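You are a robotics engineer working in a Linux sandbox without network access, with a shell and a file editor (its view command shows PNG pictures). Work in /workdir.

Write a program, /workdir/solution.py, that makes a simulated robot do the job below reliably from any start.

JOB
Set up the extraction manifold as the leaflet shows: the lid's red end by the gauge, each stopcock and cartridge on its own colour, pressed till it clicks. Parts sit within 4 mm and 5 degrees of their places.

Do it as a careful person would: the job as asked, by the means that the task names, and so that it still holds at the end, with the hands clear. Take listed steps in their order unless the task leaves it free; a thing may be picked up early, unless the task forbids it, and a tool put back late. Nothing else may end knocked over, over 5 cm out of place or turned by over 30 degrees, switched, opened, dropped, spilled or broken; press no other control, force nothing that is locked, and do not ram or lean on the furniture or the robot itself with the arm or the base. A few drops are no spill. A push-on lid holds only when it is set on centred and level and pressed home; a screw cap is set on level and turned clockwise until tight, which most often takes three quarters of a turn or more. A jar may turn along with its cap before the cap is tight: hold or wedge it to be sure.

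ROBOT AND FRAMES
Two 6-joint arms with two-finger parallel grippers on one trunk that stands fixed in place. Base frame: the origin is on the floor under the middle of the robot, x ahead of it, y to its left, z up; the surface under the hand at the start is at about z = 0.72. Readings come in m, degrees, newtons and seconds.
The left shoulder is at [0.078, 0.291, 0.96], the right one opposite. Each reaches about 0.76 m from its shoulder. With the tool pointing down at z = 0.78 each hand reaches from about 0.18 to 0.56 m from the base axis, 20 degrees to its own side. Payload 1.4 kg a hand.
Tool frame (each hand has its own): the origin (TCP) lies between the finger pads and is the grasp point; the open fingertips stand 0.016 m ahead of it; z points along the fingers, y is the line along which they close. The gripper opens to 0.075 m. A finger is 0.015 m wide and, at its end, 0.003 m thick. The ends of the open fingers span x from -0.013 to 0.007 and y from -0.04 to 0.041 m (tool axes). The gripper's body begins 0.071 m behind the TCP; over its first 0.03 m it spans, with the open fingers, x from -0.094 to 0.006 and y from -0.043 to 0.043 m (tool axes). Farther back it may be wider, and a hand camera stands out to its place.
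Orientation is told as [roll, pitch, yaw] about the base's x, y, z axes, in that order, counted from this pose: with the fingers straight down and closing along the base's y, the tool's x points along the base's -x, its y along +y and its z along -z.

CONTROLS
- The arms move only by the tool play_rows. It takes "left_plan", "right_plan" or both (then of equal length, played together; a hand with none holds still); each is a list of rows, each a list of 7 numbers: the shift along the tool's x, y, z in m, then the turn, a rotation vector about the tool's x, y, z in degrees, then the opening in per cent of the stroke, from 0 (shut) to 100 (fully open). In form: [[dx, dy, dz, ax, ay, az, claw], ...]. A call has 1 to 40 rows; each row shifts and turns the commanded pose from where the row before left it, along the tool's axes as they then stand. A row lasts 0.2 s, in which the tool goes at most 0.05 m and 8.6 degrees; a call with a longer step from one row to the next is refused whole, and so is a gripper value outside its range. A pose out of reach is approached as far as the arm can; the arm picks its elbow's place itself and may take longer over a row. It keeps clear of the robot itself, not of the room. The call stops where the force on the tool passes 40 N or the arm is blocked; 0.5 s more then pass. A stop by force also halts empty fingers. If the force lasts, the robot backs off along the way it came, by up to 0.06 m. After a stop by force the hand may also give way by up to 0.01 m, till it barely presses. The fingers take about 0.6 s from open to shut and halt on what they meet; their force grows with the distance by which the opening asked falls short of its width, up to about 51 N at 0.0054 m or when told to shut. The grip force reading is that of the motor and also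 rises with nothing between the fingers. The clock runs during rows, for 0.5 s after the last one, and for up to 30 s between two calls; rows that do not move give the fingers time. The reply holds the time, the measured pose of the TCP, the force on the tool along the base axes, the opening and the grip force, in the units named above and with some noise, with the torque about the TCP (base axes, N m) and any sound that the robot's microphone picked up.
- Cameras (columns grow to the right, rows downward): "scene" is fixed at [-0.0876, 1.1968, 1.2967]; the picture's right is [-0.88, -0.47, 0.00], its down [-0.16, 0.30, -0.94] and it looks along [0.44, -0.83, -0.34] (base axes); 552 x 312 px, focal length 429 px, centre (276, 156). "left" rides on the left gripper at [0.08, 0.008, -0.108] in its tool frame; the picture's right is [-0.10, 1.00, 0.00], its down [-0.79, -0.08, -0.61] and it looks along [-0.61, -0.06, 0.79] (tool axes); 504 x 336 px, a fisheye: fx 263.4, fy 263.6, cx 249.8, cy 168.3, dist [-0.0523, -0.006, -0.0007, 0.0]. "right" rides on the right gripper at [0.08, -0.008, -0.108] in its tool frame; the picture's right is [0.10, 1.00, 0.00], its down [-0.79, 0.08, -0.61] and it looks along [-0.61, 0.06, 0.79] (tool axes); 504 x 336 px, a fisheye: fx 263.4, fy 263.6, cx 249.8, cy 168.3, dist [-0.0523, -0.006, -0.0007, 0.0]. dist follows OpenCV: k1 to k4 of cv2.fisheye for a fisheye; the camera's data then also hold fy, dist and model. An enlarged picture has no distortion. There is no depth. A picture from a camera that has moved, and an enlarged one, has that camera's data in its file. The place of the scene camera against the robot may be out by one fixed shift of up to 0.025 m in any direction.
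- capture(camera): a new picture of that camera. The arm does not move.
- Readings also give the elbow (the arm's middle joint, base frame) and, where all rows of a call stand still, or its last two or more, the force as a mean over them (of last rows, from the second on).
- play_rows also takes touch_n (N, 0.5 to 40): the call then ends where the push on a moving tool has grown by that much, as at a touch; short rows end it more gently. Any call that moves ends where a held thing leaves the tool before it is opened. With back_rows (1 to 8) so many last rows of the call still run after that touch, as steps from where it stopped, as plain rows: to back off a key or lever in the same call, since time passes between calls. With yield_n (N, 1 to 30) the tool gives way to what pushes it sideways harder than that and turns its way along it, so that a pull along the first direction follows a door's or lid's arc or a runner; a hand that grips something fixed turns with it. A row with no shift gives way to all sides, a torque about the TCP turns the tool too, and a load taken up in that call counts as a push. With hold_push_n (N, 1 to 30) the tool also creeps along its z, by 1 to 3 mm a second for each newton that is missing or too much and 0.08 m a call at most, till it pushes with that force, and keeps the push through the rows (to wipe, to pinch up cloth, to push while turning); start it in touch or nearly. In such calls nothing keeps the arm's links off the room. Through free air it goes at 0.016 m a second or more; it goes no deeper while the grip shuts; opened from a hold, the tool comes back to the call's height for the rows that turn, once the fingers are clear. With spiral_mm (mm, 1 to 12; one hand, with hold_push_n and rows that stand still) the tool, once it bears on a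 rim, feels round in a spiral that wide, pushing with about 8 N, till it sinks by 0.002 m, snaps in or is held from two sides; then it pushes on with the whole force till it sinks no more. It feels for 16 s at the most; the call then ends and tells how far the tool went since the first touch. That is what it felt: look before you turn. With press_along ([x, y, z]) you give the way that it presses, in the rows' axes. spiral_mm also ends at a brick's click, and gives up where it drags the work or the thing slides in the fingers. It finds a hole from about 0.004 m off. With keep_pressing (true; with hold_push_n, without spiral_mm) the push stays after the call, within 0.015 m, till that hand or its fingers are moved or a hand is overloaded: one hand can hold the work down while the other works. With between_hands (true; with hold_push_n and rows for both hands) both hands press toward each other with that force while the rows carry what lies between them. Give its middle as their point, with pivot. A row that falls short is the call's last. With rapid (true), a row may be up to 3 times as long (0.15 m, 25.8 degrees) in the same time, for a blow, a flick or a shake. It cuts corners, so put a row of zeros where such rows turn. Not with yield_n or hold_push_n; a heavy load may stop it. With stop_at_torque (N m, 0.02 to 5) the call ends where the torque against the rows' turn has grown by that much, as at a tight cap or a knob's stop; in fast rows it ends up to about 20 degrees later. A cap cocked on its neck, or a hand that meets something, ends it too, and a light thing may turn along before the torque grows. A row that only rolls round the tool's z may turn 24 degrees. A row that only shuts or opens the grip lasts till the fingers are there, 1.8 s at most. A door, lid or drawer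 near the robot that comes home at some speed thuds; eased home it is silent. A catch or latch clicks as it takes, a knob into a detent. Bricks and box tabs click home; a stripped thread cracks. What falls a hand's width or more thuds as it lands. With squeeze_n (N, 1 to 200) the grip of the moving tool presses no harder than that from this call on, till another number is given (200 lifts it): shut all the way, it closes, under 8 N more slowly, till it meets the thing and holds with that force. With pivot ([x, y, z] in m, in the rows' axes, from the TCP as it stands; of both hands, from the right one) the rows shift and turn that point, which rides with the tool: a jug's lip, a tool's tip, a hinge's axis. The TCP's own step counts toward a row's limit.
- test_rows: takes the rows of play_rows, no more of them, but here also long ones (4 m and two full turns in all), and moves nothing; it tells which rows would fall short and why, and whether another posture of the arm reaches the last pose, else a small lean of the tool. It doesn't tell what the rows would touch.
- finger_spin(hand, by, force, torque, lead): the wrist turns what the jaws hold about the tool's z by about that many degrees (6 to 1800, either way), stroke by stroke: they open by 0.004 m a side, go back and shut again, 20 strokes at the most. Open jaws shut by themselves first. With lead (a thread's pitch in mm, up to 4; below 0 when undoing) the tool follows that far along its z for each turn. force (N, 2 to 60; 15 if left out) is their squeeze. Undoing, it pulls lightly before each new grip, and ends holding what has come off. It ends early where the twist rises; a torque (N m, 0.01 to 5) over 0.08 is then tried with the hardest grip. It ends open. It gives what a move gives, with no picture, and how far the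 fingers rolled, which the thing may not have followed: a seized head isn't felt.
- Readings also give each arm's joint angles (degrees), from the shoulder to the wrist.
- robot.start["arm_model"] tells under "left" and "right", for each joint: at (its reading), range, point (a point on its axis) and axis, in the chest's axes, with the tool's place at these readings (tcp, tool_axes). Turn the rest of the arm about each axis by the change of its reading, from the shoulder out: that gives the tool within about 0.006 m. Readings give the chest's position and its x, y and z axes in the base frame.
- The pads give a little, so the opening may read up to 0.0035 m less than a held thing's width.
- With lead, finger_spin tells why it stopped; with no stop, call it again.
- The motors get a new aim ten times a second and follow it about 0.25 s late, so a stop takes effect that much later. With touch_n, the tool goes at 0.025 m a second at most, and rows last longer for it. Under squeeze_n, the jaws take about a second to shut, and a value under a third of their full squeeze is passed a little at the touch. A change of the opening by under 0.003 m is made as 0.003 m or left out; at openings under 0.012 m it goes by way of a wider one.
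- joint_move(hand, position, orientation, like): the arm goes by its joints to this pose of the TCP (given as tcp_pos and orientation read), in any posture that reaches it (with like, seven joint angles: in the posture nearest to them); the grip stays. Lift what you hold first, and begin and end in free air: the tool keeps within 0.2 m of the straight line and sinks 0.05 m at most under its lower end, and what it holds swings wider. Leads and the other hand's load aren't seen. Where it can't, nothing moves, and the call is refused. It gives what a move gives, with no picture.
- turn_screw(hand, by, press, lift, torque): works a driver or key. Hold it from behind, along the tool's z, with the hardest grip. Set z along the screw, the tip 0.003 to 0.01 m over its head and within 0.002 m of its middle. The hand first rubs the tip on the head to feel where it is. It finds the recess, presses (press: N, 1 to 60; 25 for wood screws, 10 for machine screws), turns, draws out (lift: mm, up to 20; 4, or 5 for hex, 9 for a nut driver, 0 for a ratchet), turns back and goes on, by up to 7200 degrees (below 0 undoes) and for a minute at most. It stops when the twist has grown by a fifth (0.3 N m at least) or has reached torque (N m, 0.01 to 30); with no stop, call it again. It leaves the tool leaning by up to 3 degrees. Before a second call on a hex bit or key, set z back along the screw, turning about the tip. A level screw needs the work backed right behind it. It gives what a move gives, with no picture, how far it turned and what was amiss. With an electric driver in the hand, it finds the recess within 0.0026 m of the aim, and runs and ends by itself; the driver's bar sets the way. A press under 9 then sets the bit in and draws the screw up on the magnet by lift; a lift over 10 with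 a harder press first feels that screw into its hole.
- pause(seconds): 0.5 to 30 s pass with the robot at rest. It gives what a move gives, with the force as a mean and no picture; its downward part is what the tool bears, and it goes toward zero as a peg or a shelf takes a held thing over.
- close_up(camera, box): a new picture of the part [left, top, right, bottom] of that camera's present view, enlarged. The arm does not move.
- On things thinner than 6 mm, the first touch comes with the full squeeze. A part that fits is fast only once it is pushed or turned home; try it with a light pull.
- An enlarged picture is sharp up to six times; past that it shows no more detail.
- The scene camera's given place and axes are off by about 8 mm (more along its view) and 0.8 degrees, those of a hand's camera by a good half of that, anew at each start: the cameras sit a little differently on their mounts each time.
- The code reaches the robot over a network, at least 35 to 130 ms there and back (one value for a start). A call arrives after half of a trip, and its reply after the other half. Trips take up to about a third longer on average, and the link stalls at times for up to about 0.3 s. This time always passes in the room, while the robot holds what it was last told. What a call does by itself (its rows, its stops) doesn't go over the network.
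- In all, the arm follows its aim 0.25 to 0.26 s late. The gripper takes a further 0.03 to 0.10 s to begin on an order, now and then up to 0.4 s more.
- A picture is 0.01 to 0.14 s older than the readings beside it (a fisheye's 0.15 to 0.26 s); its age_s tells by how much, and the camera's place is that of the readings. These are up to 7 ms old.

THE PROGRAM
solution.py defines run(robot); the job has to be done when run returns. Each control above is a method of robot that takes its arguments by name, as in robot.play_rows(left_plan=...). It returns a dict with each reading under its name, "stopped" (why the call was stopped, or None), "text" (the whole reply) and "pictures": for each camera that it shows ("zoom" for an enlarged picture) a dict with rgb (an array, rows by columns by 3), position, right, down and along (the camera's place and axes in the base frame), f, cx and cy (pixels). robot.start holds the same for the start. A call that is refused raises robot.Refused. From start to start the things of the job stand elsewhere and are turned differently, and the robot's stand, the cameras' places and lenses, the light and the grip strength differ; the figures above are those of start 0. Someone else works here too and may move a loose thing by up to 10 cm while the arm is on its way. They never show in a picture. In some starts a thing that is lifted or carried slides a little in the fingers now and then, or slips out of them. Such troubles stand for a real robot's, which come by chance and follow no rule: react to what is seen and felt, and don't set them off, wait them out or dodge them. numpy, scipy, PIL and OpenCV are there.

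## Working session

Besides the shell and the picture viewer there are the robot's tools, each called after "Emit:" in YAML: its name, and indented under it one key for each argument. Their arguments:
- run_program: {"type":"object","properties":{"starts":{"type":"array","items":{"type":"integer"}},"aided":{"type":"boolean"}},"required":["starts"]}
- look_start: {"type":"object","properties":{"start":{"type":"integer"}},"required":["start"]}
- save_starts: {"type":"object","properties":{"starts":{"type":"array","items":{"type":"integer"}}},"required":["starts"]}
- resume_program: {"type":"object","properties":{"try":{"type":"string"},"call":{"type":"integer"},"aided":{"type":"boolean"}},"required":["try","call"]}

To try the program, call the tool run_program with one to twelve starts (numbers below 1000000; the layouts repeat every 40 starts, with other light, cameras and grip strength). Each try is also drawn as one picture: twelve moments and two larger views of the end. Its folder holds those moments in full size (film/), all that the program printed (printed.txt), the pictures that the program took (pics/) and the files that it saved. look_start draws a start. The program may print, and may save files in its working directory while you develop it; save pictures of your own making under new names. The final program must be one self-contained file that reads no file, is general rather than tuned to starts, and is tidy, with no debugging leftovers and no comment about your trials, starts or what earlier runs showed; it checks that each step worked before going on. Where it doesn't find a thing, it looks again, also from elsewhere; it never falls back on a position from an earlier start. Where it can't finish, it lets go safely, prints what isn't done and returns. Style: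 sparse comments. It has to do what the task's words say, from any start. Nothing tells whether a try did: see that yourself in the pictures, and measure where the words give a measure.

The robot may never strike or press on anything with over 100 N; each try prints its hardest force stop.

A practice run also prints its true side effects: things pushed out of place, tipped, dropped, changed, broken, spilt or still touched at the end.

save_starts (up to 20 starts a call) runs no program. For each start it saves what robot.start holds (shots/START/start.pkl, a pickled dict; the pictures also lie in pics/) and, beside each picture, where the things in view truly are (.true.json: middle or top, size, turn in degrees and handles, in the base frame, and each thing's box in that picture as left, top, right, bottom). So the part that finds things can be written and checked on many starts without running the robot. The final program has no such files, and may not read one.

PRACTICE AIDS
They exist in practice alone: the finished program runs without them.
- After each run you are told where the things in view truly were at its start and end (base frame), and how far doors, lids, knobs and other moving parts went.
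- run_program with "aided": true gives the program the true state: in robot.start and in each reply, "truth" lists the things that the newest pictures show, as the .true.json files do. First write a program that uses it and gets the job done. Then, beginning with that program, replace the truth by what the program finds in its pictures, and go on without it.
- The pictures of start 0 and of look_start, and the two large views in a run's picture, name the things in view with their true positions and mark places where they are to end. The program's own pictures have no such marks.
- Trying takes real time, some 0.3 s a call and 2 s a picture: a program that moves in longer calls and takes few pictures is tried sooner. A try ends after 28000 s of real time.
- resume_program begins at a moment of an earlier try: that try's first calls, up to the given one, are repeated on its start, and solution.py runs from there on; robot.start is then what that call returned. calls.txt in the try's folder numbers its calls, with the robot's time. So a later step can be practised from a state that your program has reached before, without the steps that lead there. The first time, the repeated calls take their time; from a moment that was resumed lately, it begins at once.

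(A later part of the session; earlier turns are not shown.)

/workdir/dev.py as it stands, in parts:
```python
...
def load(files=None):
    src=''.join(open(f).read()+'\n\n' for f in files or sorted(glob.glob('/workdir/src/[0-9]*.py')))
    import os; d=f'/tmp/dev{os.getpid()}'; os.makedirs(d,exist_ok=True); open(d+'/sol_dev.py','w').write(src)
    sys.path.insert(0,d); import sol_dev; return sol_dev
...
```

```bash
cd /workdir; cat src/50_find.py src/62_grips.py
```

```text
# ---------------------------------------------------------------- finding things

BENCH = ((0.2, -0.66), (0.82, 0.76))
CELL = 0.003
LIGHT, SHADE, PIT, HULL, BRIGHT = range(20, 25)


def spots(cue, z, size, xs, ys=(0,), weight=1.0):
    return [((cue, z, size), x, y, weight / len(xs) / len(ys)) for x in xs for y in ys]


# What gives each big thing away from above: its body (cue, height, weight), and its spots.
SIGNS = {
    "lid": (LIGHT, 15, 1, [s for colour, x in enumerate(row(35)) for s in spots(colour, 32, 15, [x], weight=0.3)]),
    "carrier": (LIGHT, 4, 1, spots(PIT, 67, 14, row(35), weight=2)),
    "vial rack": (SHADE, 30, 1, spots(PIT, 92, 14, row(40), weight=2)),
    "tank": (HULL, 0, 1, spots(PIT, 4, 13, (-104, 104), (-35, 35), 2)),
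    "stopcock rack": (SHADE, 18, 1.5, spots(PIT, 18, 7, row(40), weight=4)),
    "cartridge rack": (SHADE, 25, 1, spots(PIT, 30, 13, row(40), weight=2) + spots(BRIGHT, 56, 8, row(40), weight=0.8)
                       + spots(BRIGHT, 56, 8, row(40)[1:] - 20, weight=-0.6)),
}


def slid(image, x, y):
    """The map as it is that far off, in millimetres."""
    move = np.array([[1, 0, -x / CELL / 1000], [0, 1, -y / CELL / 1000]])
    return cv2.warpAffine(image, move, image.shape[::-1], flags=cv2.INTER_NEAREST, borderMode=cv2.BORDER_REPLICATE)


class Overhead:
    """Maps of level planes, as the views show them on average."""

    def __init__(self, views, region, floor=TABLE):
        self.views, self.floor, self.planes, self.maps = views, floor, {}, {}
        self.xy = np.stack(np.meshgrid(*(a + CELL * np.arange((b - a) // (4 * CELL) * 4) for a, b in zip(*region))), -1)

    def plane(self, height):
        if height not in self.planes:
            coarse = cv2.resize(self.xy, None, fx=0.25, fy=0.25)
            P = np.dstack([coarse, np.full(coarse.shape[:2], self.floor + height / 1000)])
            self.planes = dict([*self.planes.items()][-2:] + [(height, [])])
            for v in self.views:
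                away = norm(P - v.eye)
                weight = np.clip(1.3 - away / 0.6, 0, 1) ** 2 * (v.eye[2] - P[..., 2] > 0.35 * away)
                fine = cv2.resize(np.dstack([v.project(P), weight]).astype(np.float32), None, fx=4, fy=4)
                where = v.sees(fine[..., :2]) & (fine[..., 2] > 0)
                if where.any():
                    self.planes[height].append((where, fine[where, 2], hsv_of(sample(v.balanced, fine[where, :2]))))
        return self.planes[height]

    def map(self, cue, height, size=3):
        key = cue, height, size
        if key not in self.maps:
            self.maps[key] = self._map(*key)
        return self.maps[key]

    def _map(self, cue, height, size):
        if cue == PIT:
            light = self.map(LIGHT, height)
            rim = np.min([slid(light, *size * heading(a)[:2]) for a in np.arange(0, 360, 30) * DEG], 0)
            return cv2.dilate(np.clip(rim - self.map(LIGHT, height, size // 2), 0, 0.4), np.ones((2 + size // 10,) * 2))
        if size > 3:
            return cv2.GaussianBlur(self.map(cue, height), (0, 0), size / 3000 / CELL)
        if cue == HULL:
            return self.map(GLASS, 4) * self.map(GLASS, 110)
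        if cue == BRIGHT:
            return np.max([self.map(colour, height) for colour in range(6)], 0)
        if cue == SHADE:
            return np.clip(-self.map(LIGHT, height), 0, 0.4)
        total, weights = np.zeros((2,) + self.xy.shape[:2], np.float32)
        for where, weight, hsv in self.plane(height):
            total[where] += weight * (np.minimum(hsv[:, 2] * (1 - hsv[:, 1] / 2), 1.5) - 1 if cue == LIGHT else likeness(cue, hsv))
            weights[where] += weight
        return total / (weights + 0.03)

    def peaks(self, score, least):
        tops = (score == cv2.dilate(score, np.ones((7, 7)))) & (score > least)
        return [(s, *xy) for s, xy in zip(score[tops], self.xy[tops])]

    def search(self, kind, count, others):
        """The likeliest places and turns of a big thing, clear of the others."""
        free, found = (self.xy[..., 0] > 0.255).astype(np.float32), []
        cue, height, weight, marks = SIGNS[kind]
        length, width = 1000 * EXTENT[kind][:2]
        body, along = self.map(cue, height, 10), row(length / 6)
        for other in others:
            local = abs((self.xy - other.pose[:2, 3]) @ other.pose[:2, :2])
            free[(local < np.array(EXTENT[other.kind][:2]) / 2 + 0.008).all(-1)] = 0
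        for yaw in np.arange(0, 360 if kind == "lid" else 180, 2) * DEG:
            R = turn(2, yaw)[:2, :2]

            def mean(image, xs, ys):
                return sum(slid(image, *R @ (x, y)) for x in xs for y in ys) / len(xs) / len(ys)

            sides = np.maximum(*(mean(body, along, [s * (width / 2 + 12)]) for s in (1, -1)))
            ends = mean(body, (-length / 2 - 12, length / 2 + 12), [0])
            score = weight * (mean(body, along, (12 - width / 2, width / 2 - 12)) - 0.7 * sides - 0.3 * ends)
            score += sum(share * mean(self.map(*key), [x], [y]) for key, x, y, share in marks)
            score *= mean(free, (-80, 0, 80), [0]) > 0.99
            found += [(*peak, yaw) for peak in self.peaks(score, max(0.6 * score.max(), 0.05))]
        kept = []
        for _, x, y, yaw in sorted(found, reverse=True):
            if len(kept) < count and all(math.hypot(x - a, y - b) > 0.02 or abs(wrap(2 * (yaw - c))) > 0.5 for a, b, c in kept):
                kept.append((x, y, yaw))
        return [flat(x, y, self.floor, yaw) for x, y, yaw in kept]


def best_views(thing, views, count):
    """The views that show the thing largest and from above."""
    def worth(v):
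        points = apply(thing.pose, np.array(list(product((-0.5, 0, 0.5), [0], (0, 1)))) * EXTENT[thing.kind])
        away = v.eye - thing.centre
        return v.sees(v.project(points)).mean() ** 2 * min(v.lens.f[0], 600) / norm(away) * max(unit(away)[2], 0) ** 0.5
    return [v for w, v in sorted(((worth(v), v) for v in views), key=lambda pair: pair[0])[-count:] if w > 50]


def best_fit(guesses, views, others, prior, reach, count=4):
    seen = [(guess, best_views(guess, views, count)) for guess in guesses]
    return best([fit([guess], prior(guess), shown_in, others, reach) for guess, shown_in in seen if shown_in])


def on_bench(thing):
    return spread_matrix((0.02, 0.02, 0.003), (0.002, 0.002, 0.2))


def upright(thing):
    return spread_matrix((0.003, 0.003, 0.001), (0.03, 0.03, 1))


def lying(thing):
    return spread_matrix((0.001, 0.01, 0.01), (0.3, 0.01, 0.6), frame_along(thing.axis, EZ))


def find_big(kind, overhead, others):
    found = None
    for count, place in enumerate(overhead.search(kind, 12, others)):
        if count < 4 or not found or found.quality < 0.45:
            found = best(filter(None, [found, best_fit([Thing(kind, place)], overhead.views, others, on_bench, 0.008, 6)]))
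    if found and kind == "tank":
        ends = [best_fit([Thing(kind, found.thing.pose @ flat(0, 0, 0, yaw))], overhead.views, others, on_bench, 0.004, 8) for yaw in (0, math.pi)]
        found = max(filter(None, ends), key=lambda end: end.quality + 0.3 * gauge_quality(end), default=None)
    return found


def gauge_quality(found):
    """How well the tank's gauge and hose barb show where the fit has them."""
    scores = [score for view in found.views for o in outlines_of([found.thing], view, [], 0.002) for score in o.scores()[(o.k > 0) & (o.k < 4)]]
    return sum(scores) / (len(scores) + 10)


def laid(kind, colour, x, y, yaw, roll, floor):
    """A part on its side, with the middle of its colour at x and y."""
    middle, height, slope = LYING[kind]
    R = turn(2, yaw) @ turn(1, math.pi / 2 - slope) @ turn(2, roll + math.pi)
    return Thing(kind, pose(R, (x, y, floor + height) - R[:, 2] * middle), colour)


def find_lying(kinds, colour, overhead, others):
    """Fits of parts to the patches of this colour that no known thing accounts for."""
    patches = overhead.map(AMBER if colour == UNKNOWN else colour, 9)
    found = []
    for _, x, y in sorted(overhead.peaks(cv2.GaussianBlur(patches, (0, 0), 2), 0.3), reverse=True)[:4]:
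        near = (norm(overhead.xy - (x, y)) < 0.024) * np.maximum(patches - 0.25, 0)
        points, weights = overhead.xy[near > 0], near[near > 0]
        x, y = np.average(points, 0, weights)
        long = np.linalg.eigh(np.cov(points.T, aweights=weights, ddof=0))[1][:, 1]
        guesses = [laid(kind, colour, x, y, math.atan2(long[1], long[0]) + flip, roll, overhead.floor) for kind in kinds
                   for flip in (0, math.pi) for roll in ((0.5, 2.6) if kind == "stopcock" else (0,))]
        found.append(best_fit(guesses, overhead.views, others, lying, 0.005, 3))
    return [f for f in found if f]


def find_standing(kind, colour, overhead, rack, others):
    patches = overhead.map(colour, round(1000 * (SEAT[kind] + LYING[kind][0])) + 4, 6)
    shown = {x: patches.flat[norm(overhead.xy - rack.at(x=x)[:2]).argmin()] for x in row(0.04)}
    guesses = [Thing(kind, rack.pose @ flat(x, 0, SEAT[kind], yaw), colour, rack, SUNK[kind]) for x in shown if shown[x] > 0.25
               for yaw in ((0, math.pi) if kind == "stopcock" else (0,))]
    return list(filter(None, [best_fit(guesses, overhead.views, others, upright, 0.003)]))
# ---------------------------------------------------------------- choosing grips

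TURNS = 48
PUSH = 16
TILTS = (-120, -105, -90, -75, -60, -50, -42, -30, -15, 0, 15, 30, 45, 55, 62, 70, 80, 90, 105, 120, 132)
PADS = np.array([-0.002, 0, 0.01])
TIP_CORNERS = np.array([[0.0055, 0, 0.016], [-0.009, 0, 0.016]])
# Where a part may be pinched: the stretch of its axis, its width there, heights, depth of the axis in the fingers, cost.
LUER = (1, 9), 4.7, (-2, 1), 4.2, 2
PINCHES = {
    "vial": [((0, 92), 16, (72, 82), 7, 0), ((0, 92), 16, (15, 45), 7, 1)],
    "stopcock": [((9, 41), 13, (31, 36, 38.5, 42.5), 6, 0), ((9, 41), 13, (38.5,), 3.4, 2.5), LUER],
    "cartridge": [((12, 71), 15, (20, 28, 37, 45, 53), 7.8, 0), ((12, 71), 15, (28, 50), 4.2, 2.5), LUER],
}
RING = np.array([heading(a) for a in np.arange(0, 360, 10) * DEG])
KNOBS = {
    "vial": np.zeros((0, 3)),
    "stopcock": np.r_[list(product((-1.7, 1.7), (-12, -9), np.linspace(13, 27, 5))), 6.4 * RING + 9 * EZ] / 1000,
    "cartridge": np.r_[10.5 * RING + 72 * EZ, 7.4 * RING + 12 * EZ, 4 * RING + 9 * EZ] / 1000,
}
SPINS = pose(turn(2, np.arange(TURNS) * 2 * math.pi / TURNS))


@dataclass
class Grips:
    """Tool poses in a thing's frame; those of a round part are each tried at all turns about its axis."""
    pose: np.ndarray
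    width: np.ndarray
    cost: np.ndarray
    spins: np.ndarray


def tilt_of(grasp):
    return math.atan2(-grasp[2, 0], -grasp[2, 2])


def contact(kind, grasp, span):
    """How much of this stretch of the axis lies between the pads."""
    axis = np.arange(*span, 0.5)[:, None] * EZ / 1000
    return under_finger(apply(inv(grasp), axis), -0.001).sum() * 0.0005


def fouls(kind, grasps, width):
    """Whether the pads would meet a handle or a flange first."""
    back = inv(grasps)
    knobs = KNOBS[kind] @ np.swapaxes(back[..., :3, :3], -1, -2) + back[..., None, :3, 3]
    return (under_finger(knobs, 0.0015) & (abs(knobs[..., 1]) > width[..., None] / 2 + 0.0002)).any(-1)


@cache
def grips_for(kind):
    if kind not in PINCHES:
        return bar_grips(kind)
    found = []
    for (span, width, heights, depth, base), tilt in product(PINCHES[kind], np.array(TILTS) * DEG):
        along = np.array([math.sin(tilt), 0, math.cos(tilt)])
        across = cross(along, EY) * (1 if tilt >= 0 else -1)
        pad = along * (along @ (-0.002, 0, 0.011)) + across * ((TIP_CORNERS @ across).max() - depth / 1000)
        R = turn(1, -tilt) @ DOWN
        for height in heights if abs(tilt) > 48 * DEG or not base else ():
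            grasp = pose(R, height / 1000 * EZ - R @ pad)
            length = contact(kind, grasp, span)
            if length >= min(0.0062, width / 1000 - 0.001) and not fouls(kind, SPINS @ grasp, np.array(width / 1000)).all():
                cost = base + max(0.011 - length, 0) * 120 + min(max(tilt - 45 * DEG, -0.7 * tilt, 0), 0.8) * 0.8
                found.append((grasp, width / 1000, cost))
    if kind == "stopcock":
        # End to end, which serves to lay it down elsewhere.
        for side, x in product((1, -1), (0.001, -0.002, -0.0045)):
            R = turn(0, side * math.pi / 2)
            found.append((pose(R, 0.0205 * EZ - R @ (x, 0, 0.0115)), 0.041, 1 + 200 * abs(x + 0.002)))
    return Grips(*map(np.array, zip(*found)), SPINS)


def bar_grips(kind):
    """Pinches across the carrier's top deck or the lid's bar."""
    width, depth = {"carrier": (0.032, 0.012), "lid": (0.028, 0.0145)}[kind]
    found = []
    for x, tilt, side, lean in product(np.arange(-1, 2) * 0.02, np.r_[-30:51:10, 55] * DEG, (0, math.pi), np.r_[-18:19:6] * DEG):
        R = turn(0, lean) @ turn(2, side) @ turn(1, -tilt) @ DOWN
        tip = TIP_CORNERS.mean(0) - 0.005 * EZ
        lowest = ((TIP_CORNERS - tip) @ R[2]).min()
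        if kind == "lid":
            lowest -= abs(math.sin(lean)) * (width / 2 + 0.005)
        place = (x, 0, EXTENT[kind][2] - depth - lowest) - R @ tip
        found.append((pose(R, place), width, (x / 0.025) ** 2 + abs(tilt) + (lean / (11 * DEG)) ** 2))
    return Grips(*map(np.array, zip(*found)), SPINS[:1])


@dataclass(eq=False)
class Station:
    """A place where a thing can rest: in what (None for the bench), where in it, and how deep."""
    host: Thing
    local: np.ndarray
    depth: float = 0.0
    cost: float = 0.0
    free_turn: bool = True
    clicks: bool = False
    drop: float = 0.0

    @property
    def pose(self):
        return self.host.pose @ self.local if self.host else self.local

    @property
    def seat(self):
        return shifted(self.pose, -self.drop * EZ)

    @property
    def mouth(self):
        return apply(self.pose, self.depth * EZ)

    @property
    def lift(self):
        return self.depth + 0.018

    @property
    def upright(self):
        return self.pose[2, 2] > 0.7

    def holds(self, thing):
        miss = twist_of(inv(self.seat) @ thing.pose, np.zeros(3))
        if thing.kind in LYING:
            square = miss[2] < 0.0055 and thing.axis @ self.pose[:3, 2] > math.cos(8 * DEG)
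        else:
            square = miss[2] < 0.008 and norm(miss[3:]) < 4.5 * DEG
        fast = thing.fast or not self.clicks and thing.kind != "lid"
        return square and fast and thing.host is self.host and norm(miss[:2]) < 0.012


def opening(kind, width, upright):
    """The least gap with which the fingers come and go."""
    return np.maximum(width, 0.021 * (upright and kind == "cartridge")) + (0.005 if kind in PINCHES else 0.008)


def hardest_push(arm, q):
    """The downward push at which the command would lie so far beyond the tool that the arm counts as blocked."""
    J = jacobian(arm.side, q, PADS)
    give = J[..., 2, :] / STIFFNESS
    lead = (J @ give[..., None])[..., 0]
    spare = np.where(give > 0, q - LOW, HIGH - q) / (abs(give) + 1e-9)
    return np.minimum(np.minimum(0.095 / norm(lead[..., :3]), 14.5 * DEG / norm(lead[..., 3:])), spare.min(-1))


def visit_costs(arm, kind, grips, station, space, per_metre=0.0, grace=0.0):
    """The cost of each grip, at each turn, on a thing at this station; infinite where it can't be had.

    A grace of 1 waives the margins, for a thing that is already in hand."""
    T = station.pose @ grips.spins @ grips.pose[:, None]
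    gap = np.broadcast_to(opening(kind, grips.width, station.upright)[:, None], T.shape[:2])
    tips = T[..., 2, 3] + (T[..., 2, :3] @ TIP_CORNERS.T).min(-1) - abs(T[..., 2, 1]) * (gap / 2 + 0.002)
    which = np.flatnonzero((tips > TABLE + 0.0003 - 0.005 * grace) & (T[..., 2, 2] < 0.1 + 0.2 * grace))
    T, gap = T.reshape(-1, 4, 4)[which], gap.ravel()[which]
    q, slack = reachable(arm, T)
    above, spare = reachable(arm, shifted(T, station.lift * EZ))
    slack = np.minimum(slack, spare)
    costs = np.full(tips.size, np.inf)
    keep = (slack > -3.5 * DEG * grace) & (abs(above - q).max(-1, initial=0) < 1)
    if keep.any():
        centres, radii = arm_spheres(arm, q[keep], gap[keep])
        clear = np.minimum(space.clearance(centres, radii, 0.008), space.clearance(centres + 0.02 * EZ, radii, 0.008))
        if kind in LYING:
            # No neighbour may stand between the fingers.
            clear = np.minimum(clear, space.clearance(*arm_spheres(arm, q[keep], 0), 0.008))
        cost = 1.5 * np.maximum(1 - slack[keep] / (8 * DEG), 0) ** 2 + 1.5 * np.exp(-np.maximum(clear, -0.01) / 0.002)
        cost += 0.15 * q[keep, 5] ** 2 + per_metre * span(q[keep], arm.q)
        if station.host and kind in WEIGHT:
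            cost += 3 * np.maximum(1 - (above[keep, 2] - 20 * DEG) / (35 * DEG), 0) ** 2
        if kind in LYING and not grace:
            cost += 3 * np.maximum(1 - (np.minimum(q, above)[keep, 2] - 32 * DEG) / (10 * DEG), 0) ** 2
        if station.clicks:
            cost += np.maximum(PUSH - hardest_push(arm, q[keep]), 0) ** 2 / 8
        costs[which[keep]] = np.where((clear > -0.004 - 0.001 * grace) & (headroom(centres, radii) > -0.005 * grace), cost, np.inf)
    return costs.reshape(tips.shape)
```

```bash
cd /workdir; python3 - <<'E'
import json,glob
for s in (39,79):
    seen={}
    for f in glob.glob(f'shots/{s}/pics/*.true.json'):
        d=json.load(open(f))
        L=d if isinstance(d,list) else d.get('things',d)
        for t in L:
            if 'stopcock' in t.get('name',''): seen[t['name']]={k:v for k,v in t.items() if k not in('name','box')}
    print(s)
    for k,v in seen.items(): print(' ',k,v)
E
cat src/60_space.py src/64_routes.py
```

```text
39
  red stopcock {'centre': [0.339, -0.232, 0.726], 'size': [0.013, 0.018, 0.041], 'yaw': -16.0, 'tilt': 90, 'foot_top_z': [0.718, 0.734]}
  orange stopcock {'centre': [0.51, -0.015, 0.728], 'size': [0.013, 0.018, 0.041], 'yaw': 4.0, 'tilt': 90, 'foot_top_z': [0.717, 0.738]}
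  yellow stopcock {'centre': [0.429, -0.416, 0.728], 'size': [0.013, 0.018, 0.041], 'yaw': 155.0, 'tilt': 90, 'foot_top_z': [0.717, 0.738]}
  green stopcock {'centre': [0.376, -0.245, 0.728], 'size': [0.013, 0.018, 0.041], 'yaw': 58.0, 'tilt': 90, 'foot_top_z': [0.717, 0.738]}
  blue stopcock {'centre': [0.414, -0.05, 0.726], 'size': [0.013, 0.018, 0.041], 'yaw': 145.0, 'tilt': 90, 'foot_top_z': [0.718, 0.734]}
  purple stopcock {'centre': [0.33, -0.263, 0.726], 'size': [0.013, 0.018, 0.041], 'yaw': -17.0, 'tilt': 90, 'foot_top_z': [0.718, 0.734]}
79
  red stopcock {'centre': [0.339, -0.232, 0.726], 'size': [0.013, 0.018, 0.041], 'yaw': -16.0, 'tilt': 90, 'foot_top_z': [0.718, 0.734]}
  orange stopcock {'centre': [0.51, -0.015, 0.728], 'size': [0.013, 0.018, 0.041], 'yaw': 4.0, 'tilt': 90, 'foot_top_z': [0.717, 0.738]}
  yellow stopcock {'centre': [0.429, -0.416, 0.728], 'size': [0.013, 0.018, 0.041], 'yaw': 155.0, 'tilt': 90, 'foot_top_z': [0.717, 0.738]}
  green stopcock {'centre': [0.376, -0.245, 0.728], 'size': [0.013, 0.018, 0.041], 'yaw': 58.0, 'tilt': 90, 'foot_top_z': [0.717, 0.738]}
  blue stopcock {'centre': [0.414, -0.05, 0.726], 'size': [0.013, 0.018, 0.041], 'yaw': 145.0, 'tilt': 90, 'foot_top_z': [0.718, 0.734]}
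  purple stopcock {'centre': [0.33, -0.263, 0.726], 'size': [0.013, 0.018, 0.041], 'yaw': -17.0, 'tilt': 90, 'foot_top_z': [0.718, 0.734]}
# ---------------------------------------------------------------- keeping clear

def finger_back(z):
    return np.interp(-z, (-0.016, 0.037, 0.052), (-0.009, -0.052, -0.094))


def under_finger(points, margin=0.0):
    """Whether points in the tool frame lie within a finger's outline."""
    x, z = points[..., 0], points[..., 2]
    return (z < 0.016 + margin) & (x < 0.006 + margin) & (x > finger_back(z) - 1.3 * margin)


def hand_spheres():
    """Spheres that cover the shut hand, with a margin that grows away from the tips: x, y, z, radius, jaw."""
    spheres = []
    for z, count in (0.015, 3), (0.011, 3), (0.006, 4), (0, 4), (-0.008, 4), (-0.018, 4), (-0.03, 4), (-0.044, 4):
        r = np.interp(-z, (-0.015, 0.012, 0.052), (0.001, 0.0033, 0.011))
        spheres += [(x, jaw * r, z, 1.4 * r - 0.0004, jaw) for x in np.linspace(finger_back(z) + r, 0.006 - r, count) for jaw in (1, -1)]
    spheres += [(x, y, -0.068, 0.022, 0) for x in (-0.08, -0.056, -0.032, -0.008) for y in (-0.028, 0, 0.028)]
    spheres += [(-0.044, 0, z, 0.04, 0) for z in (-0.105, -0.135)]
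    return np.array(spheres + [(0.02, 0, -0.118, 0.015, 0), (0.045, 0, -0.118, 0.015, 0), (0.08, 0, -0.112, 0.032, 0)])


HAND = hand_spheres()
TIPS = (HAND[:, 2] > -0.01).sum()
LINKS = np.array([(0, 0, 1, 0.048), (0, 1, 0, 0.048), (0.25, 0.75, 0, 0.045), (0.5, 0.5, 0, 0.045), (0.8, 0.2, 0, 0.05)])
BODY = Solids.join([box(DARK, 260, 760, 0, 1000, -10), box(DARK, 352, 870, 795, 852), box(DARK, 200, 300, 0, 1500, -60)])


def arm_spheres(arm, q, gap, load=np.zeros((0, 4))):
    """Centres and radii of spheres that cover the arm and its load, for a stack of postures."""
    origins, axes, T = chain(arm.side, q)
    motor = origins[:, 4:5] + 0.055 * SIDES[arm.side] * axes[:, 4:5]
    local = np.r_[HAND[:, :3], load[:, :3]] + np.r_[HAND[:, 4], 0 * load[:, 3]][:, None] * EY * np.reshape(gap, (-1, 1, 1)) / 2
    centres = np.concatenate([local @ T[:, :3, :3].transpose(0, 2, 1) + T[:, None, :3, 3], LINKS[:, :3] @ origins[:, 2:5], motor], 1)
    return apply(arm.base, centres), np.r_[HAND[:, 3], load[:, 3], LINKS[:, 3], 0.047]


def load_spheres(thing, grasp):
    """Spheres that cover a held thing, in the tool frame."""
    length, width, height = EXTENT[thing.kind]
    if thing.kind in LYING:
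        points = [(0, 0, z, width / 2 + 0.002) for z in np.arange(width / 2, height, 0.01)]
    else:
        points = [(x, y, 0.012, 0.014) for x in np.linspace(-1, 1, 11) * (length / 2 - 0.01) for y in np.array([-1, 0, 1]) * (width / 2 - 0.01)]
    points = np.array(points)
    return np.c_[apply(inv(grasp), points[:, :3]), points[:, 3]]


def load_of(arm):
    return load_spheres(arm.held, arm.grasp) if arm.held else np.zeros((0, 4))


def arm_solids(arm, q):
    """An arm in this posture as something to be kept well away from."""
    centres, radii = arm_spheres(arm, q[None], arm.gap)
    big = radii > 0.03
    return [solid(DARK, arm.fk(q) @ pose(None, (-0.04, 0, -0.035)), (65, 70, 60), False)] + [
        tube(DARK, r, z - r, z + r, x=x, y=y) for (x, y, z), r in zip(1000 * centres[0, big], 1000 * radii[big] + np.where(np.flatnonzero(big) < len(HAND), 20, 45))]


def self_slack(arm, q):
    """How far the hand's camera stays from its own forearm."""
    origins, _, T = chain(arm.side, q)
    camera = T[..., :3, 3] + T[..., :3, :3] @ HAND[-1, :3]
    return norm(LINKS[1:, :3] @ origins[..., 2:5, :] - camera[..., None, :]).min(-1) - 0.08


def reachable(arm, T):
    """Joint angles for tool poses, and a slack that is negative where they can't be used."""
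    q, slack = arm.ik(T)
    return q, np.minimum(slack - 3 * DEG, 5 * self_slack(arm, q))


def posts_under(points):
    """Columns that stand in for whatever these landmarks are on."""
    tops = {}
    for x, y, z in 1000 * points:
        cell = round(x / 30), round(y / 30)
        tops[cell] = max(z, tops.get(cell, 0))
    return [tube(DARK, 24, 700, z + 10, x=30 * i, y=30 * j) for (i, j), z in tops.items()]


class Space:
    def __init__(self, groups, outline=None):
        self.solids, self.outline = Solids.join(groups), outline

    def room(self, centres, radii, overhang=0.015):
        """The clearance of a thing at rest, which also has to stay where the bench is known to be."""
        inward = unit(np.roll(self.outline, -1, 0) - self.outline) @ [[0, 1], [-1, 0]]
        footing = ((centres[..., None, :2] - self.outline) * inward).sum(-1).min((-2, -1))
        return np.minimum(self.clearance(centres, radii, 0.035), footing + overhang)

    def clearance(self, centres, radii, cap=0.02):
        """For each set of spheres, the least distance to a solid, up to the cap."""
        P = centres.reshape(-1, 3).astype(np.float32)
        r = np.tile(radii, len(centres)).astype(np.float32)
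        low, high = (P - r[:, None] - cap).T.copy(), (P + r[:, None] + cap).T.copy()
        gaps = np.full(len(P), cap, np.float32)
        for T, size, rounded in zip(self.solids.pose, self.solids.size, self.solids.round):
            size = np.array([size[:2].max(), size[:2].max(), size[2]]) if rounded else size
            least, most = T[:3, 3] - abs(T[:3, :3]) @ size, T[:3, 3] + abs(T[:3, :3]) @ size
            near = np.flatnonzero((low[2] < most[2]) & (low[0] < most[0]) & (high[0] > least[0]) & (low[1] < most[1]) & (high[1] > least[1]))
            if len(near):
                local = (P[near] - T[:3, 3]) @ T[:3, :3]
                out = np.c_[norm(local[:, :2]), abs(local[:, 2])] - size[1:] if rounded else abs(local) - size
                gaps[near] = np.minimum(gaps[near], norm(np.maximum(out, 0)) + np.minimum(out.max(1), 0) - r[near])
        return gaps.reshape(centres.shape[:2]).min(1)


def headroom(centres, radii):
    return (centres[..., 2] - radii).min(-1) - TABLE


def raised(arm, q):
    """This posture, and others that hold the hand higher."""
    T = arm.fk(q)
    inward = unit((shoulder(arm.side) - T[:3, 3]) * (1, 1, 0))
    shifts = np.array([h * (EZ + r * inward) for h in (0.03, 0.06, 0.1, 0.15, 0.2) for r in (0, 0.7)])
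    above, slack = reachable(arm, shifted(T, shifts))
    swung = q - np.outer((7, 14, 22, 32), (0, DEG, 0, 0, 0, 0))
    return np.r_[[q], above[(slack > 0) & (abs(above - q).max(1) < 1)], swung]


def span(a, b):
    """Roughly the farthest that any part of the arm goes between two postures."""
    return norm((b - a) * (0.55, 0.5, 0.4, 0.25, 0.2, 0.15))


def clear_path(arm, start, goal, space, gap, load):
    """Postures to pass on the way to the goal, clear of what is known and above what may have been moved."""
    def measure(q):
        centres, radii = arm_spheres(arm, q, gap, load)
        height = headroom(centres, radii)
        return np.minimum(space.clearance(centres, radii, 0.03), height), height, arm.fk(q)[:, :3, 3]

    def shortfall(a, b):
        q = np.linspace(a, b, int(span(a, b) / 0.02) + 2)
        room, height, tcp = measure(q)
        away = tcp[:, None] - end_tcp
        wanted = np.minimum((end_room - 0.003 + 0.15 * norm(away)).min(1), 0.025)
        high = np.minimum((end_height - 0.01 + 1.5 * np.maximum(norm(away[..., :2]) - 0.04, 0)).min(1), 0.135)
        return max((wanted - room).max(), 0.1 * (high - height).max(), -self_slack(arm, q).min(), 0)

    end_room, end_height, end_tcp = measure(np.array([start, goal]))
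    ups = [(q, shortfall(start, q)) for q in raised(arm, start)]
    downs = [(q, shortfall(goal, q)) for q in raised(arm, goal)]
    ways = sorted(((span(start, a) + span(a, b) + span(b, goal) + 100 * max(up, down), a, b, max(up, down))
                   for (a, up), (b, down) in product(ups, downs)), key=lambda way: way[0])
    least, path = 0.012, None
    for _, a, b, short in ways:
        if short < least:
            short = max(short, shortfall(a, b))
            if short < least:
                least, path = short - 0.001, [a, b, goal]
    return path


def vantages(arm, point):
    """Postures from which the hand's camera sees a point well clear of the fingers, and the camera's places."""
    azimuth, elevation, roll, away = np.array(list(product(
        np.arange(0, 360, 15) * DEG, np.array([15, 25, 35, 50, 65, 80]) * DEG, np.arange(0, 360, 30) * DEG, (0.2, 0.27, 0.35, 0.45)))).T
    R = turn(2, azimuth) @ turn(1, math.pi / 2 + elevation) @ turn(2, roll)
    eyes = point - away[:, None] * R[:, :, 2]
    q, slack = reachable(arm, pose(R @ turn(0, -17 * DEG), eyes) @ inv(arm.mount))
    return q[slack > 0], eyes[slack > 0]


def in_sight(eyes, point, centres, radii):
    """Whether the lines from the eyes to the point pass all these spheres."""
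    way = eyes - point
    t = np.clip((centres - point) @ way.T / (way ** 2).sum(1), 0, 1)
    return (norm(point + t[..., None] * way - centres[:, None]) > radii[:, None]).all(0)
# ------------------------------------------------- routes from a thing's place to its goal

RELAY = 3.0
# Heights at which a fingertip catches behind the bar of a big thing.
HOOKS = {"lid": (0.018, 0.025, 0.028), "carrier": (0.055,)}
CHANCE = np.random.default_rng(1)


@dataclass
class Shove:
    """A push with the shut fingertips, from a pose just behind the thing, and what a pick would cost after it."""
    cost: float
    thing: Thing
    arm: Arm
    start: np.ndarray
    way: np.ndarray
    length: float


@dataclass
class Leg:
    """One pick and one put."""
    cost: float
    arm: Arm
    grasp: np.ndarray
    width: float
    station: Station


def squared(place):
    """A round part's pose without its turn about its axis, and that turn in steps."""
    R = frame_along(place[:3, 2], EX if place[2, 2] > 0.7 else EZ)
    return pose(R, place[:3, 3]), round(yaw_of(R.T @ place[:3, :3]) / (2 * math.pi) * TURNS)


@cache
def own_costs(kind):
    """What each grip costs in itself, at each turn about the thing's axis."""
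    grips = grips_for(kind)
    foul = kind in LYING and fouls(kind, grips.spins @ grips.pose[:, None], grips.width[:, None])
    return np.where(foul, np.inf, grips.cost[:, None])


def pick_costs(thing, arms, space):
    """What it costs each arm to get each grip on the thing where it is."""
    here, roll = squared(thing.pose) if thing.kind in LYING else (thing.pose, 0)
    return np.roll([visit_costs(arm, thing.kind, grips_for(thing.kind), Station(None, here, thing.depth), space, 0.3) for arm in arms], -roll, 2)


def easiest_pick(thing, arms, space):
    return (own_costs(thing.kind) + pick_costs(thing, arms, space)).min()


def route(thing, goals, relays, arms, space, whim=0.0, limit=np.inf):
    """The first leg of the cheapest way to a goal; relays() gives places to set the thing down between.

    Whim adds that much chance to the costs, so that a grip that failed is not tried for ever.
    No pick may cost more than the limit, the grip's own cost apart."""
    kind, grips, own = thing.kind, grips_for(thing.kind), own_costs(thing.kind)
    turns = len(grips.spins)

    def afford(costs):
        return np.where(costs < limit + whim, costs, np.inf)

    picks = own + afford(pick_costs(thing, arms, space)) + whim * CHANCE.random((len(arms), *own.shape))
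    if not np.isfinite(picks).any():
        return None

    def table(station):
        return np.array([visit_costs(arm, kind, grips, station, space) for arm in arms])

    tables = [table(goal) for goal in goals]
    puts = [goal.cost + (t.min(-1, keepdims=True) + 0 * own.clip(0, 1) if goal.free_turn else t) for goal, t in zip(goals, tables)]
    stations = list(goals)
    if np.min(np.array(puts) + picks) > np.min(picks) + RELAY + 1:
        stops = [(s, t) for s in relays() for t in [table(s)] if np.isfinite(t).any()]
        shift = (np.arange(turns) + np.arange(turns)[:, None]) % turns
        for _ in range(2):
            onward = own + np.min(puts, 0)
            puts, stations = puts[:len(goals)], list(goals)
            for station, t in stops:
                # What it costs to get on from the relay, for each turn that the thing may be left in.
                rolled = t[..., shift]
                value = (afford(rolled) + onward[:, :, None]).min((0, 1, 3))
                if np.isfinite(value).any():
                    puts.append(RELAY + station.cost + (rolled + value[:, None]).min(2))
                    stations.append(replace(station, cost=np.minimum(value - value.min(), 5)))
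    total = np.array(puts) + picks
    s, a, g, f = np.unravel_index(total.argmin(), total.shape)
    if np.isfinite(total.min()):
        return Leg(total.min(), arms[a], grips.spins[f] @ grips.pose[g], grips.width[g], stations[s])
    return None


def free_spots(thing, space, count):
    """Places on the bench, well apart, where the thing could lie clear of everything."""
    spheres = load_spheres(thing, np.eye(4))
    grid = product(np.arange(0.29, 0.66, 0.025), np.arange(-0.35, 0.4, 0.025), np.arange(0, 360, 30) * DEG)
    if thing.kind in LYING:
        places = np.array([squared(laid(thing.kind, 0, *spot, 0, TABLE).pose)[0] for spot in grid])
    else:
        places = np.array([flat(x, y, TABLE, yaw) for x, y, yaw in grid])
    centres = spheres[:, :3] @ places[:, :3, :3].transpose(0, 2, 1) + places[:, None, :3, 3]
    room = space.room(centres, spheres[:, 3])
    middles = centres.mean(1)
    worth = np.where(room > 0.012, 6 * room - norm(middles[:, :2] - (0.35, 0)), -np.inf)
    spots = []
    for _ in range(count):
        k = worth.argmax()
        if np.isfinite(worth[k]):
            spots.append(Station(None, places[k], 0, 30 * (0.035 - room[k])))
            alike = (places[:, :3, :3] * places[k, :3, :3]).sum((1, 2)) > 2.9
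            worth[alike & (norm(middles - middles[k]) < 0.07)] = -np.inf
    return spots


def pusher(stack, spot, shift, heights, arms, space):
    """The arm that best pushes a stack of things at this spot, and its pose with the shut fingertips just behind it; or None."""
    thing, own, way = stack[0], Space([t.hull for t in stack]), unit(shift)
    azimuth, tilt, roll, behind, height = np.array(list(product(
        np.arange(0, 360, 30) * DEG, np.arange(0, 61, 15) * DEG, np.arange(0, 360, 30) * DEG,
        (0.016, 0.022, 0.029, 0.037, 0.047), heights))).T
    R = turn(2, azimuth) @ turn(1, -tilt) @ turn(2, roll) @ DOWN
    places = spot - behind[:, None] * way - R @ TIP_CORNERS.mean(0)
    places[:, 2] = (thing.at()[2] if thing.kind in HOOKS else thing.corners[:, 2].min()) + height - (R[:, 2] @ TIP_CORNERS.T).min(1)
    starts, costs = pose(R, places), tilt + 40 * behind + 50 * height + np.maximum(-R[:, :, 2] @ way, 0)
    least, chosen = np.inf, None
    for arm in arms:
        q, slack = reachable(arm, np.array([shifted(starts, step) for step in (0 * EZ, shift, 0.025 * EZ)]))
        fit = np.flatnonzero((slack.min(0) > 0) & (np.ptp(q, axis=0).max(1) < 0.9))
        if len(fit):
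            (first, radii), (last, _) = (arm_spheres(arm, postures[fit], 0) for postures in q[:2])
            clear = np.min([space.clearance(first, radii), space.clearance(last, radii), headroom(first, radii) + 0.004], 0)
            tips, rest = own.clearance(first[:, :TIPS], radii[:TIPS]), own.clearance(first[:, TIPS:], radii[TIPS:])
            cost = costs[fit] + 2 * np.exp(-clear / 0.003) + 2 * np.exp(-slack.min(0)[fit] / (6 * DEG))
            cost[(clear < 0) | (tips < 0.002) | (tips > 0.013) | (rest < tips + 0.001)] = np.inf
            if cost.min() < least:
                least, chosen = cost.min(), (arm, starts[fit[cost.argmin()]])
    return chosen


def run_up(thing, arm, start, way):
    """How far the shut fingers go this way before they touch the thing."""
    steps = np.arange(0, 0.05, 0.001)
    touch = Space([thing.hull]).clearance(*arm_spheres(arm, arm.ik(shifted(start, steps[:, None] * way))[0], 0)) < 0
    return steps[touch.argmax()]


def pushed(thing, spot, shift):
    """The thing after it has been pushed so far at this spot."""
    gyration = EXTENT[thing.kind][0] / 3.6
    moment = cross(spot - thing.centre, unit(shift))[2] / gyration
    gone = shift / (1 + moment ** 2)
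    return thing.moved(motion(np.r_[gone, 0, 0, norm(gone) * moment / gyration], thing.centre))


def plan_shove(thing, arms, space):
    """The shove that brings the thing to more room or within reach, if there is one."""
    big = thing.kind in HOOKS
    spots = thing.centre + np.outer((0, -0.085, 0.085) if big else 0, thing.pose[:3, 0])
    pushes = [(spot, way) for spot in spots for way in RING if not big or abs(way @ thing.pose[:3, 1]) > 0.85]
    lengths, spheres = np.arange(5) * (0.02 if big else 0.015), load_spheres(thing, np.eye(4))
    after = np.array([[pushed(thing, spot, length * way) for length in lengths] for spot, way in pushes])
    covers = np.array([apply(t.pose, spheres[:, :3]) for t in after.flat])
    room = space.room(covers, spheres[:, 3], 0.07 if big else 0.015).reshape(after.shape)
    away = np.reshape([min(norm(t.centre - shoulder(arm.side)) for arm in arms) for t in after.flat], after.shape)
    worth = (0.5 * room if big else 6 * room - 5 * np.maximum(away - 0.55, 0)) - abs(away - 0.45) + 0.01 * CHANCE.random(room.shape)
    worth[np.minimum.accumulate(room, 1) < np.minimum(room[:, :1], 0.012 if big else 0.003) - 0.001] = -np.inf
    picks = np.full(after.shape, np.inf)
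    for i, k in np.argwhere(np.isfinite(worth[:, 1:])) + (0, 1):
        picks[i, k] = easiest_pick(after[i, k], arms, space)
    worth += 0.03 * np.maximum(8 - picks, 0)
    better = worth > worth[:, :1] + 0.012
    for i, k in np.argwhere(better)[np.argsort(-worth[better])]:
        spot, way = pushes[i]
        chosen = pusher([thing], spot, (lengths[k] + 0.004) * way, HOOKS.get(thing.kind, [0.002]), arms, space)
        if chosen:
            return Shove(picks[i, k], thing, *chosen, way, lengths[k])
    return None


def plan_clearing(stack, part, arms, space, rest):
    """Likewise for a rack or the tank that hems a part in; the rest is the space without that stack and the part."""
    thing, choices = stack[0], []
    spheres, heights = load_spheres(thing, inv(thing.pose)), (0.02, 0.035) if thing.kind == "tank" else [0.008]
    for local in EX, -EX, EY, -EY:
        way = thing.pose[:3, :3] @ local
        room = space.room(spheres[:, :3] + np.outer((0, 0.015, 0.03), way)[:, None], spheres[:, 3], 0.04)
        cost = easiest_pick(part, arms, Space([rest.solids] + [t.moved(pose(None, 0.025 * way)).hull for t in stack]))
        if cost < 8 and room.min() > min(room[0], 0) - 0.001:
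            chosen = pusher(stack, apply(thing.pose, local * (0.008 - EXTENT[thing.kind] / 2)), 0.035 * way, heights, arms, space)
            choices += [Shove(cost, thing, *chosen, way, 0.025)] if chosen else []
    return min(choices, key=lambda choice: choice.cost, default=None)
```

```bash
cd /workdir; W=1400 python3 sm.py 028 269 36 37 268; grep -n "robot's body" runs/028_start269/log.txt | head -3 | cut -c1-330; grep -c "robot's body" runs/02[2-8]_start*/log.txt | grep -v ":0"
```

```text
S36: |c02@42 l0^,,,,,*OK |v05@122 l0^......*OK |v05@211 l0^.*OK |v05@255 l0^.*OK |v05@302 l15^.*OK |v05@343 l15^.*OK |v05@390 l15^.*OK |l02@435 r55^ l0^OK |rs05@567 r-50^.* l0^.OK |os05@661 l-180^ l62^.* l0^.OK |ys05@791 r80^.* l0^.OK |gs05@884 r90^.* l15^.OK |bs05@978 r90^.* l15^.OK |ps05@1079 r70^.* l55^.OK |rc05@1190 l-42^..OK |oc05@1249 r80^.OK |yc05@1297 l-42^..OK |gc05@1349 l-60^.OK |bc05@1400 r-42^.* l-42^.OK |pc05@1498? r105 [fingers landed on some]? r105 [fingers landed on some]? r120 [fingers landed on some]? r105 [fingers landed on some]? r105 [fingers landed on some]? r105 [fingers landed on some]? r105 [fingers landed on some]? r90^ l62^.OK END@1848 cpu184
S37: |c02@41 [can't be reached] |c02@41 [can't be reached] |c42@41 [can't be reached]? l20^,,,,,*OK |v05@166 l0^.*OK |v05@215 l15^.*OK |v05@262 l15^.*OK |v05@300 l30^.*OK |v05@343 l30^.*OK |v05@379 l30^.*OK |l02@419 [can't be reached] |l02@419 [can't be reached] |l42@419 [can't be reached]? r55^ l20^OK |rs05@580 l-75^ l-60^.* l15^.OK |os05@708 l90^.* l30^.OK |ys05@804 r-60^.* l15^..OK |gs05@933 l-60^.* l30^.OK |bs05@1037 l90^.* l55 l30^.* l30^.* l30^..OK |ps05@1247 l62 l30^.OK |rc05@1323 l-42^.OK |oc05@1371 r-50^..* l-42^.OK |yc05@1468 l-30^.OK |gc05@1526 r-75^ l62^.OK |bc05@1628 r-75^ l62^.OK |pc05@1712 r-50^ l62^.OK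 END@1816 cpu175
S268: |c02@42 l40^,,,,,*OK |v05@116 l15^.*OK |v05@167 l15^.*OK |v05@216 l15^.*OK |v05@255 l30^.*OK |v05@297 l30^.*OK |v05@337 l45^.*OK |l02@374 [can't be reached] |l02@374 [can't be reached] |l42@374 [can't be reached]? r50^ l20^OK |rs05@572 r90^.* l15^.OK |os05@667 l-60^.* l15^..OK |ys05@782 r80^.* l45 l30^.OK |gs05@879 l70^..* l55^..OK |bs05@1031 r-75^ r55^.* l30^...OK |ps05@1178 r15^.* l45^....OK |rc05@1324 r-42^ l-42 [is not where it was]? l-42^.OK |oc05@1422????? r90^. <stopped in row 4 (right hand>OK |yc05@1536 l-42^.OK |gc05@1594?? r120^ l-42^.OK |bc05@1737 r-42^ l-60 [is not where it was]? l-60^.OK |pc05@1839 r-42^ l70^.OK END@1940 cpu176
S269: |c02@41 l10^,,,,,*OK |v05@111 l0^.*OK |v05@154 l0^.*OK |v05@191 l0^.*OK |v05@232 l15^.*OK |v05@279 l15^.*OK |v05@318 l30^.*OK |l02@355 [can't be reached] |l02@355 [can't be reached] |l42@355 [can't be reached]? r55^ l0^OK |rs05@530 r70^.* l30^.OK |os05@624 l-60^.* l15^.OK |ys05@700 r-180^ r80^.* l30^..OK |gs05@832 r90^.* l30^.OK |bs05@930 r80^.* l15^.OK |ps05@1028 r-90^ l55 l62^. <left hand out of reach, appr> [did not click]. <left hand out of reach, appr> [did not click] l62^. <left hand out of reach, appr> [did not click]. <left hand out of reach, appr> [did not click] l80^.OK |rc05@1332 l-42^.OK |oc05@1377 r-42^ l62 [is not where it was]? l62^.OK |yc05@1476 l-50^.OK |gc05@1532 r-75^ l-42^..OK |bc05@1616 r-42^.OK |pc05@1674 r-50^.OK END@1735 cpu179
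853:[1128] SAYS left hand out of reach, approached as far as the arm can: row 3 (row 3: the arm would meet the robot's body; short by 0.004 m and 1.0 degrees)
856:[1130] SAYS left hand out of reach, approached as far as the arm can: row 2 (row 2: the arm would meet the robot's body; short by 0.01 m and 2.0 degrees)
859:[1131] SAYS left hand out of reach, approached as far as the arm can: row 2 (row 2: the arm would meet the robot's body; short by 0.025 m and 5.0 degrees)
runs/028_start269/log.txt:17
```

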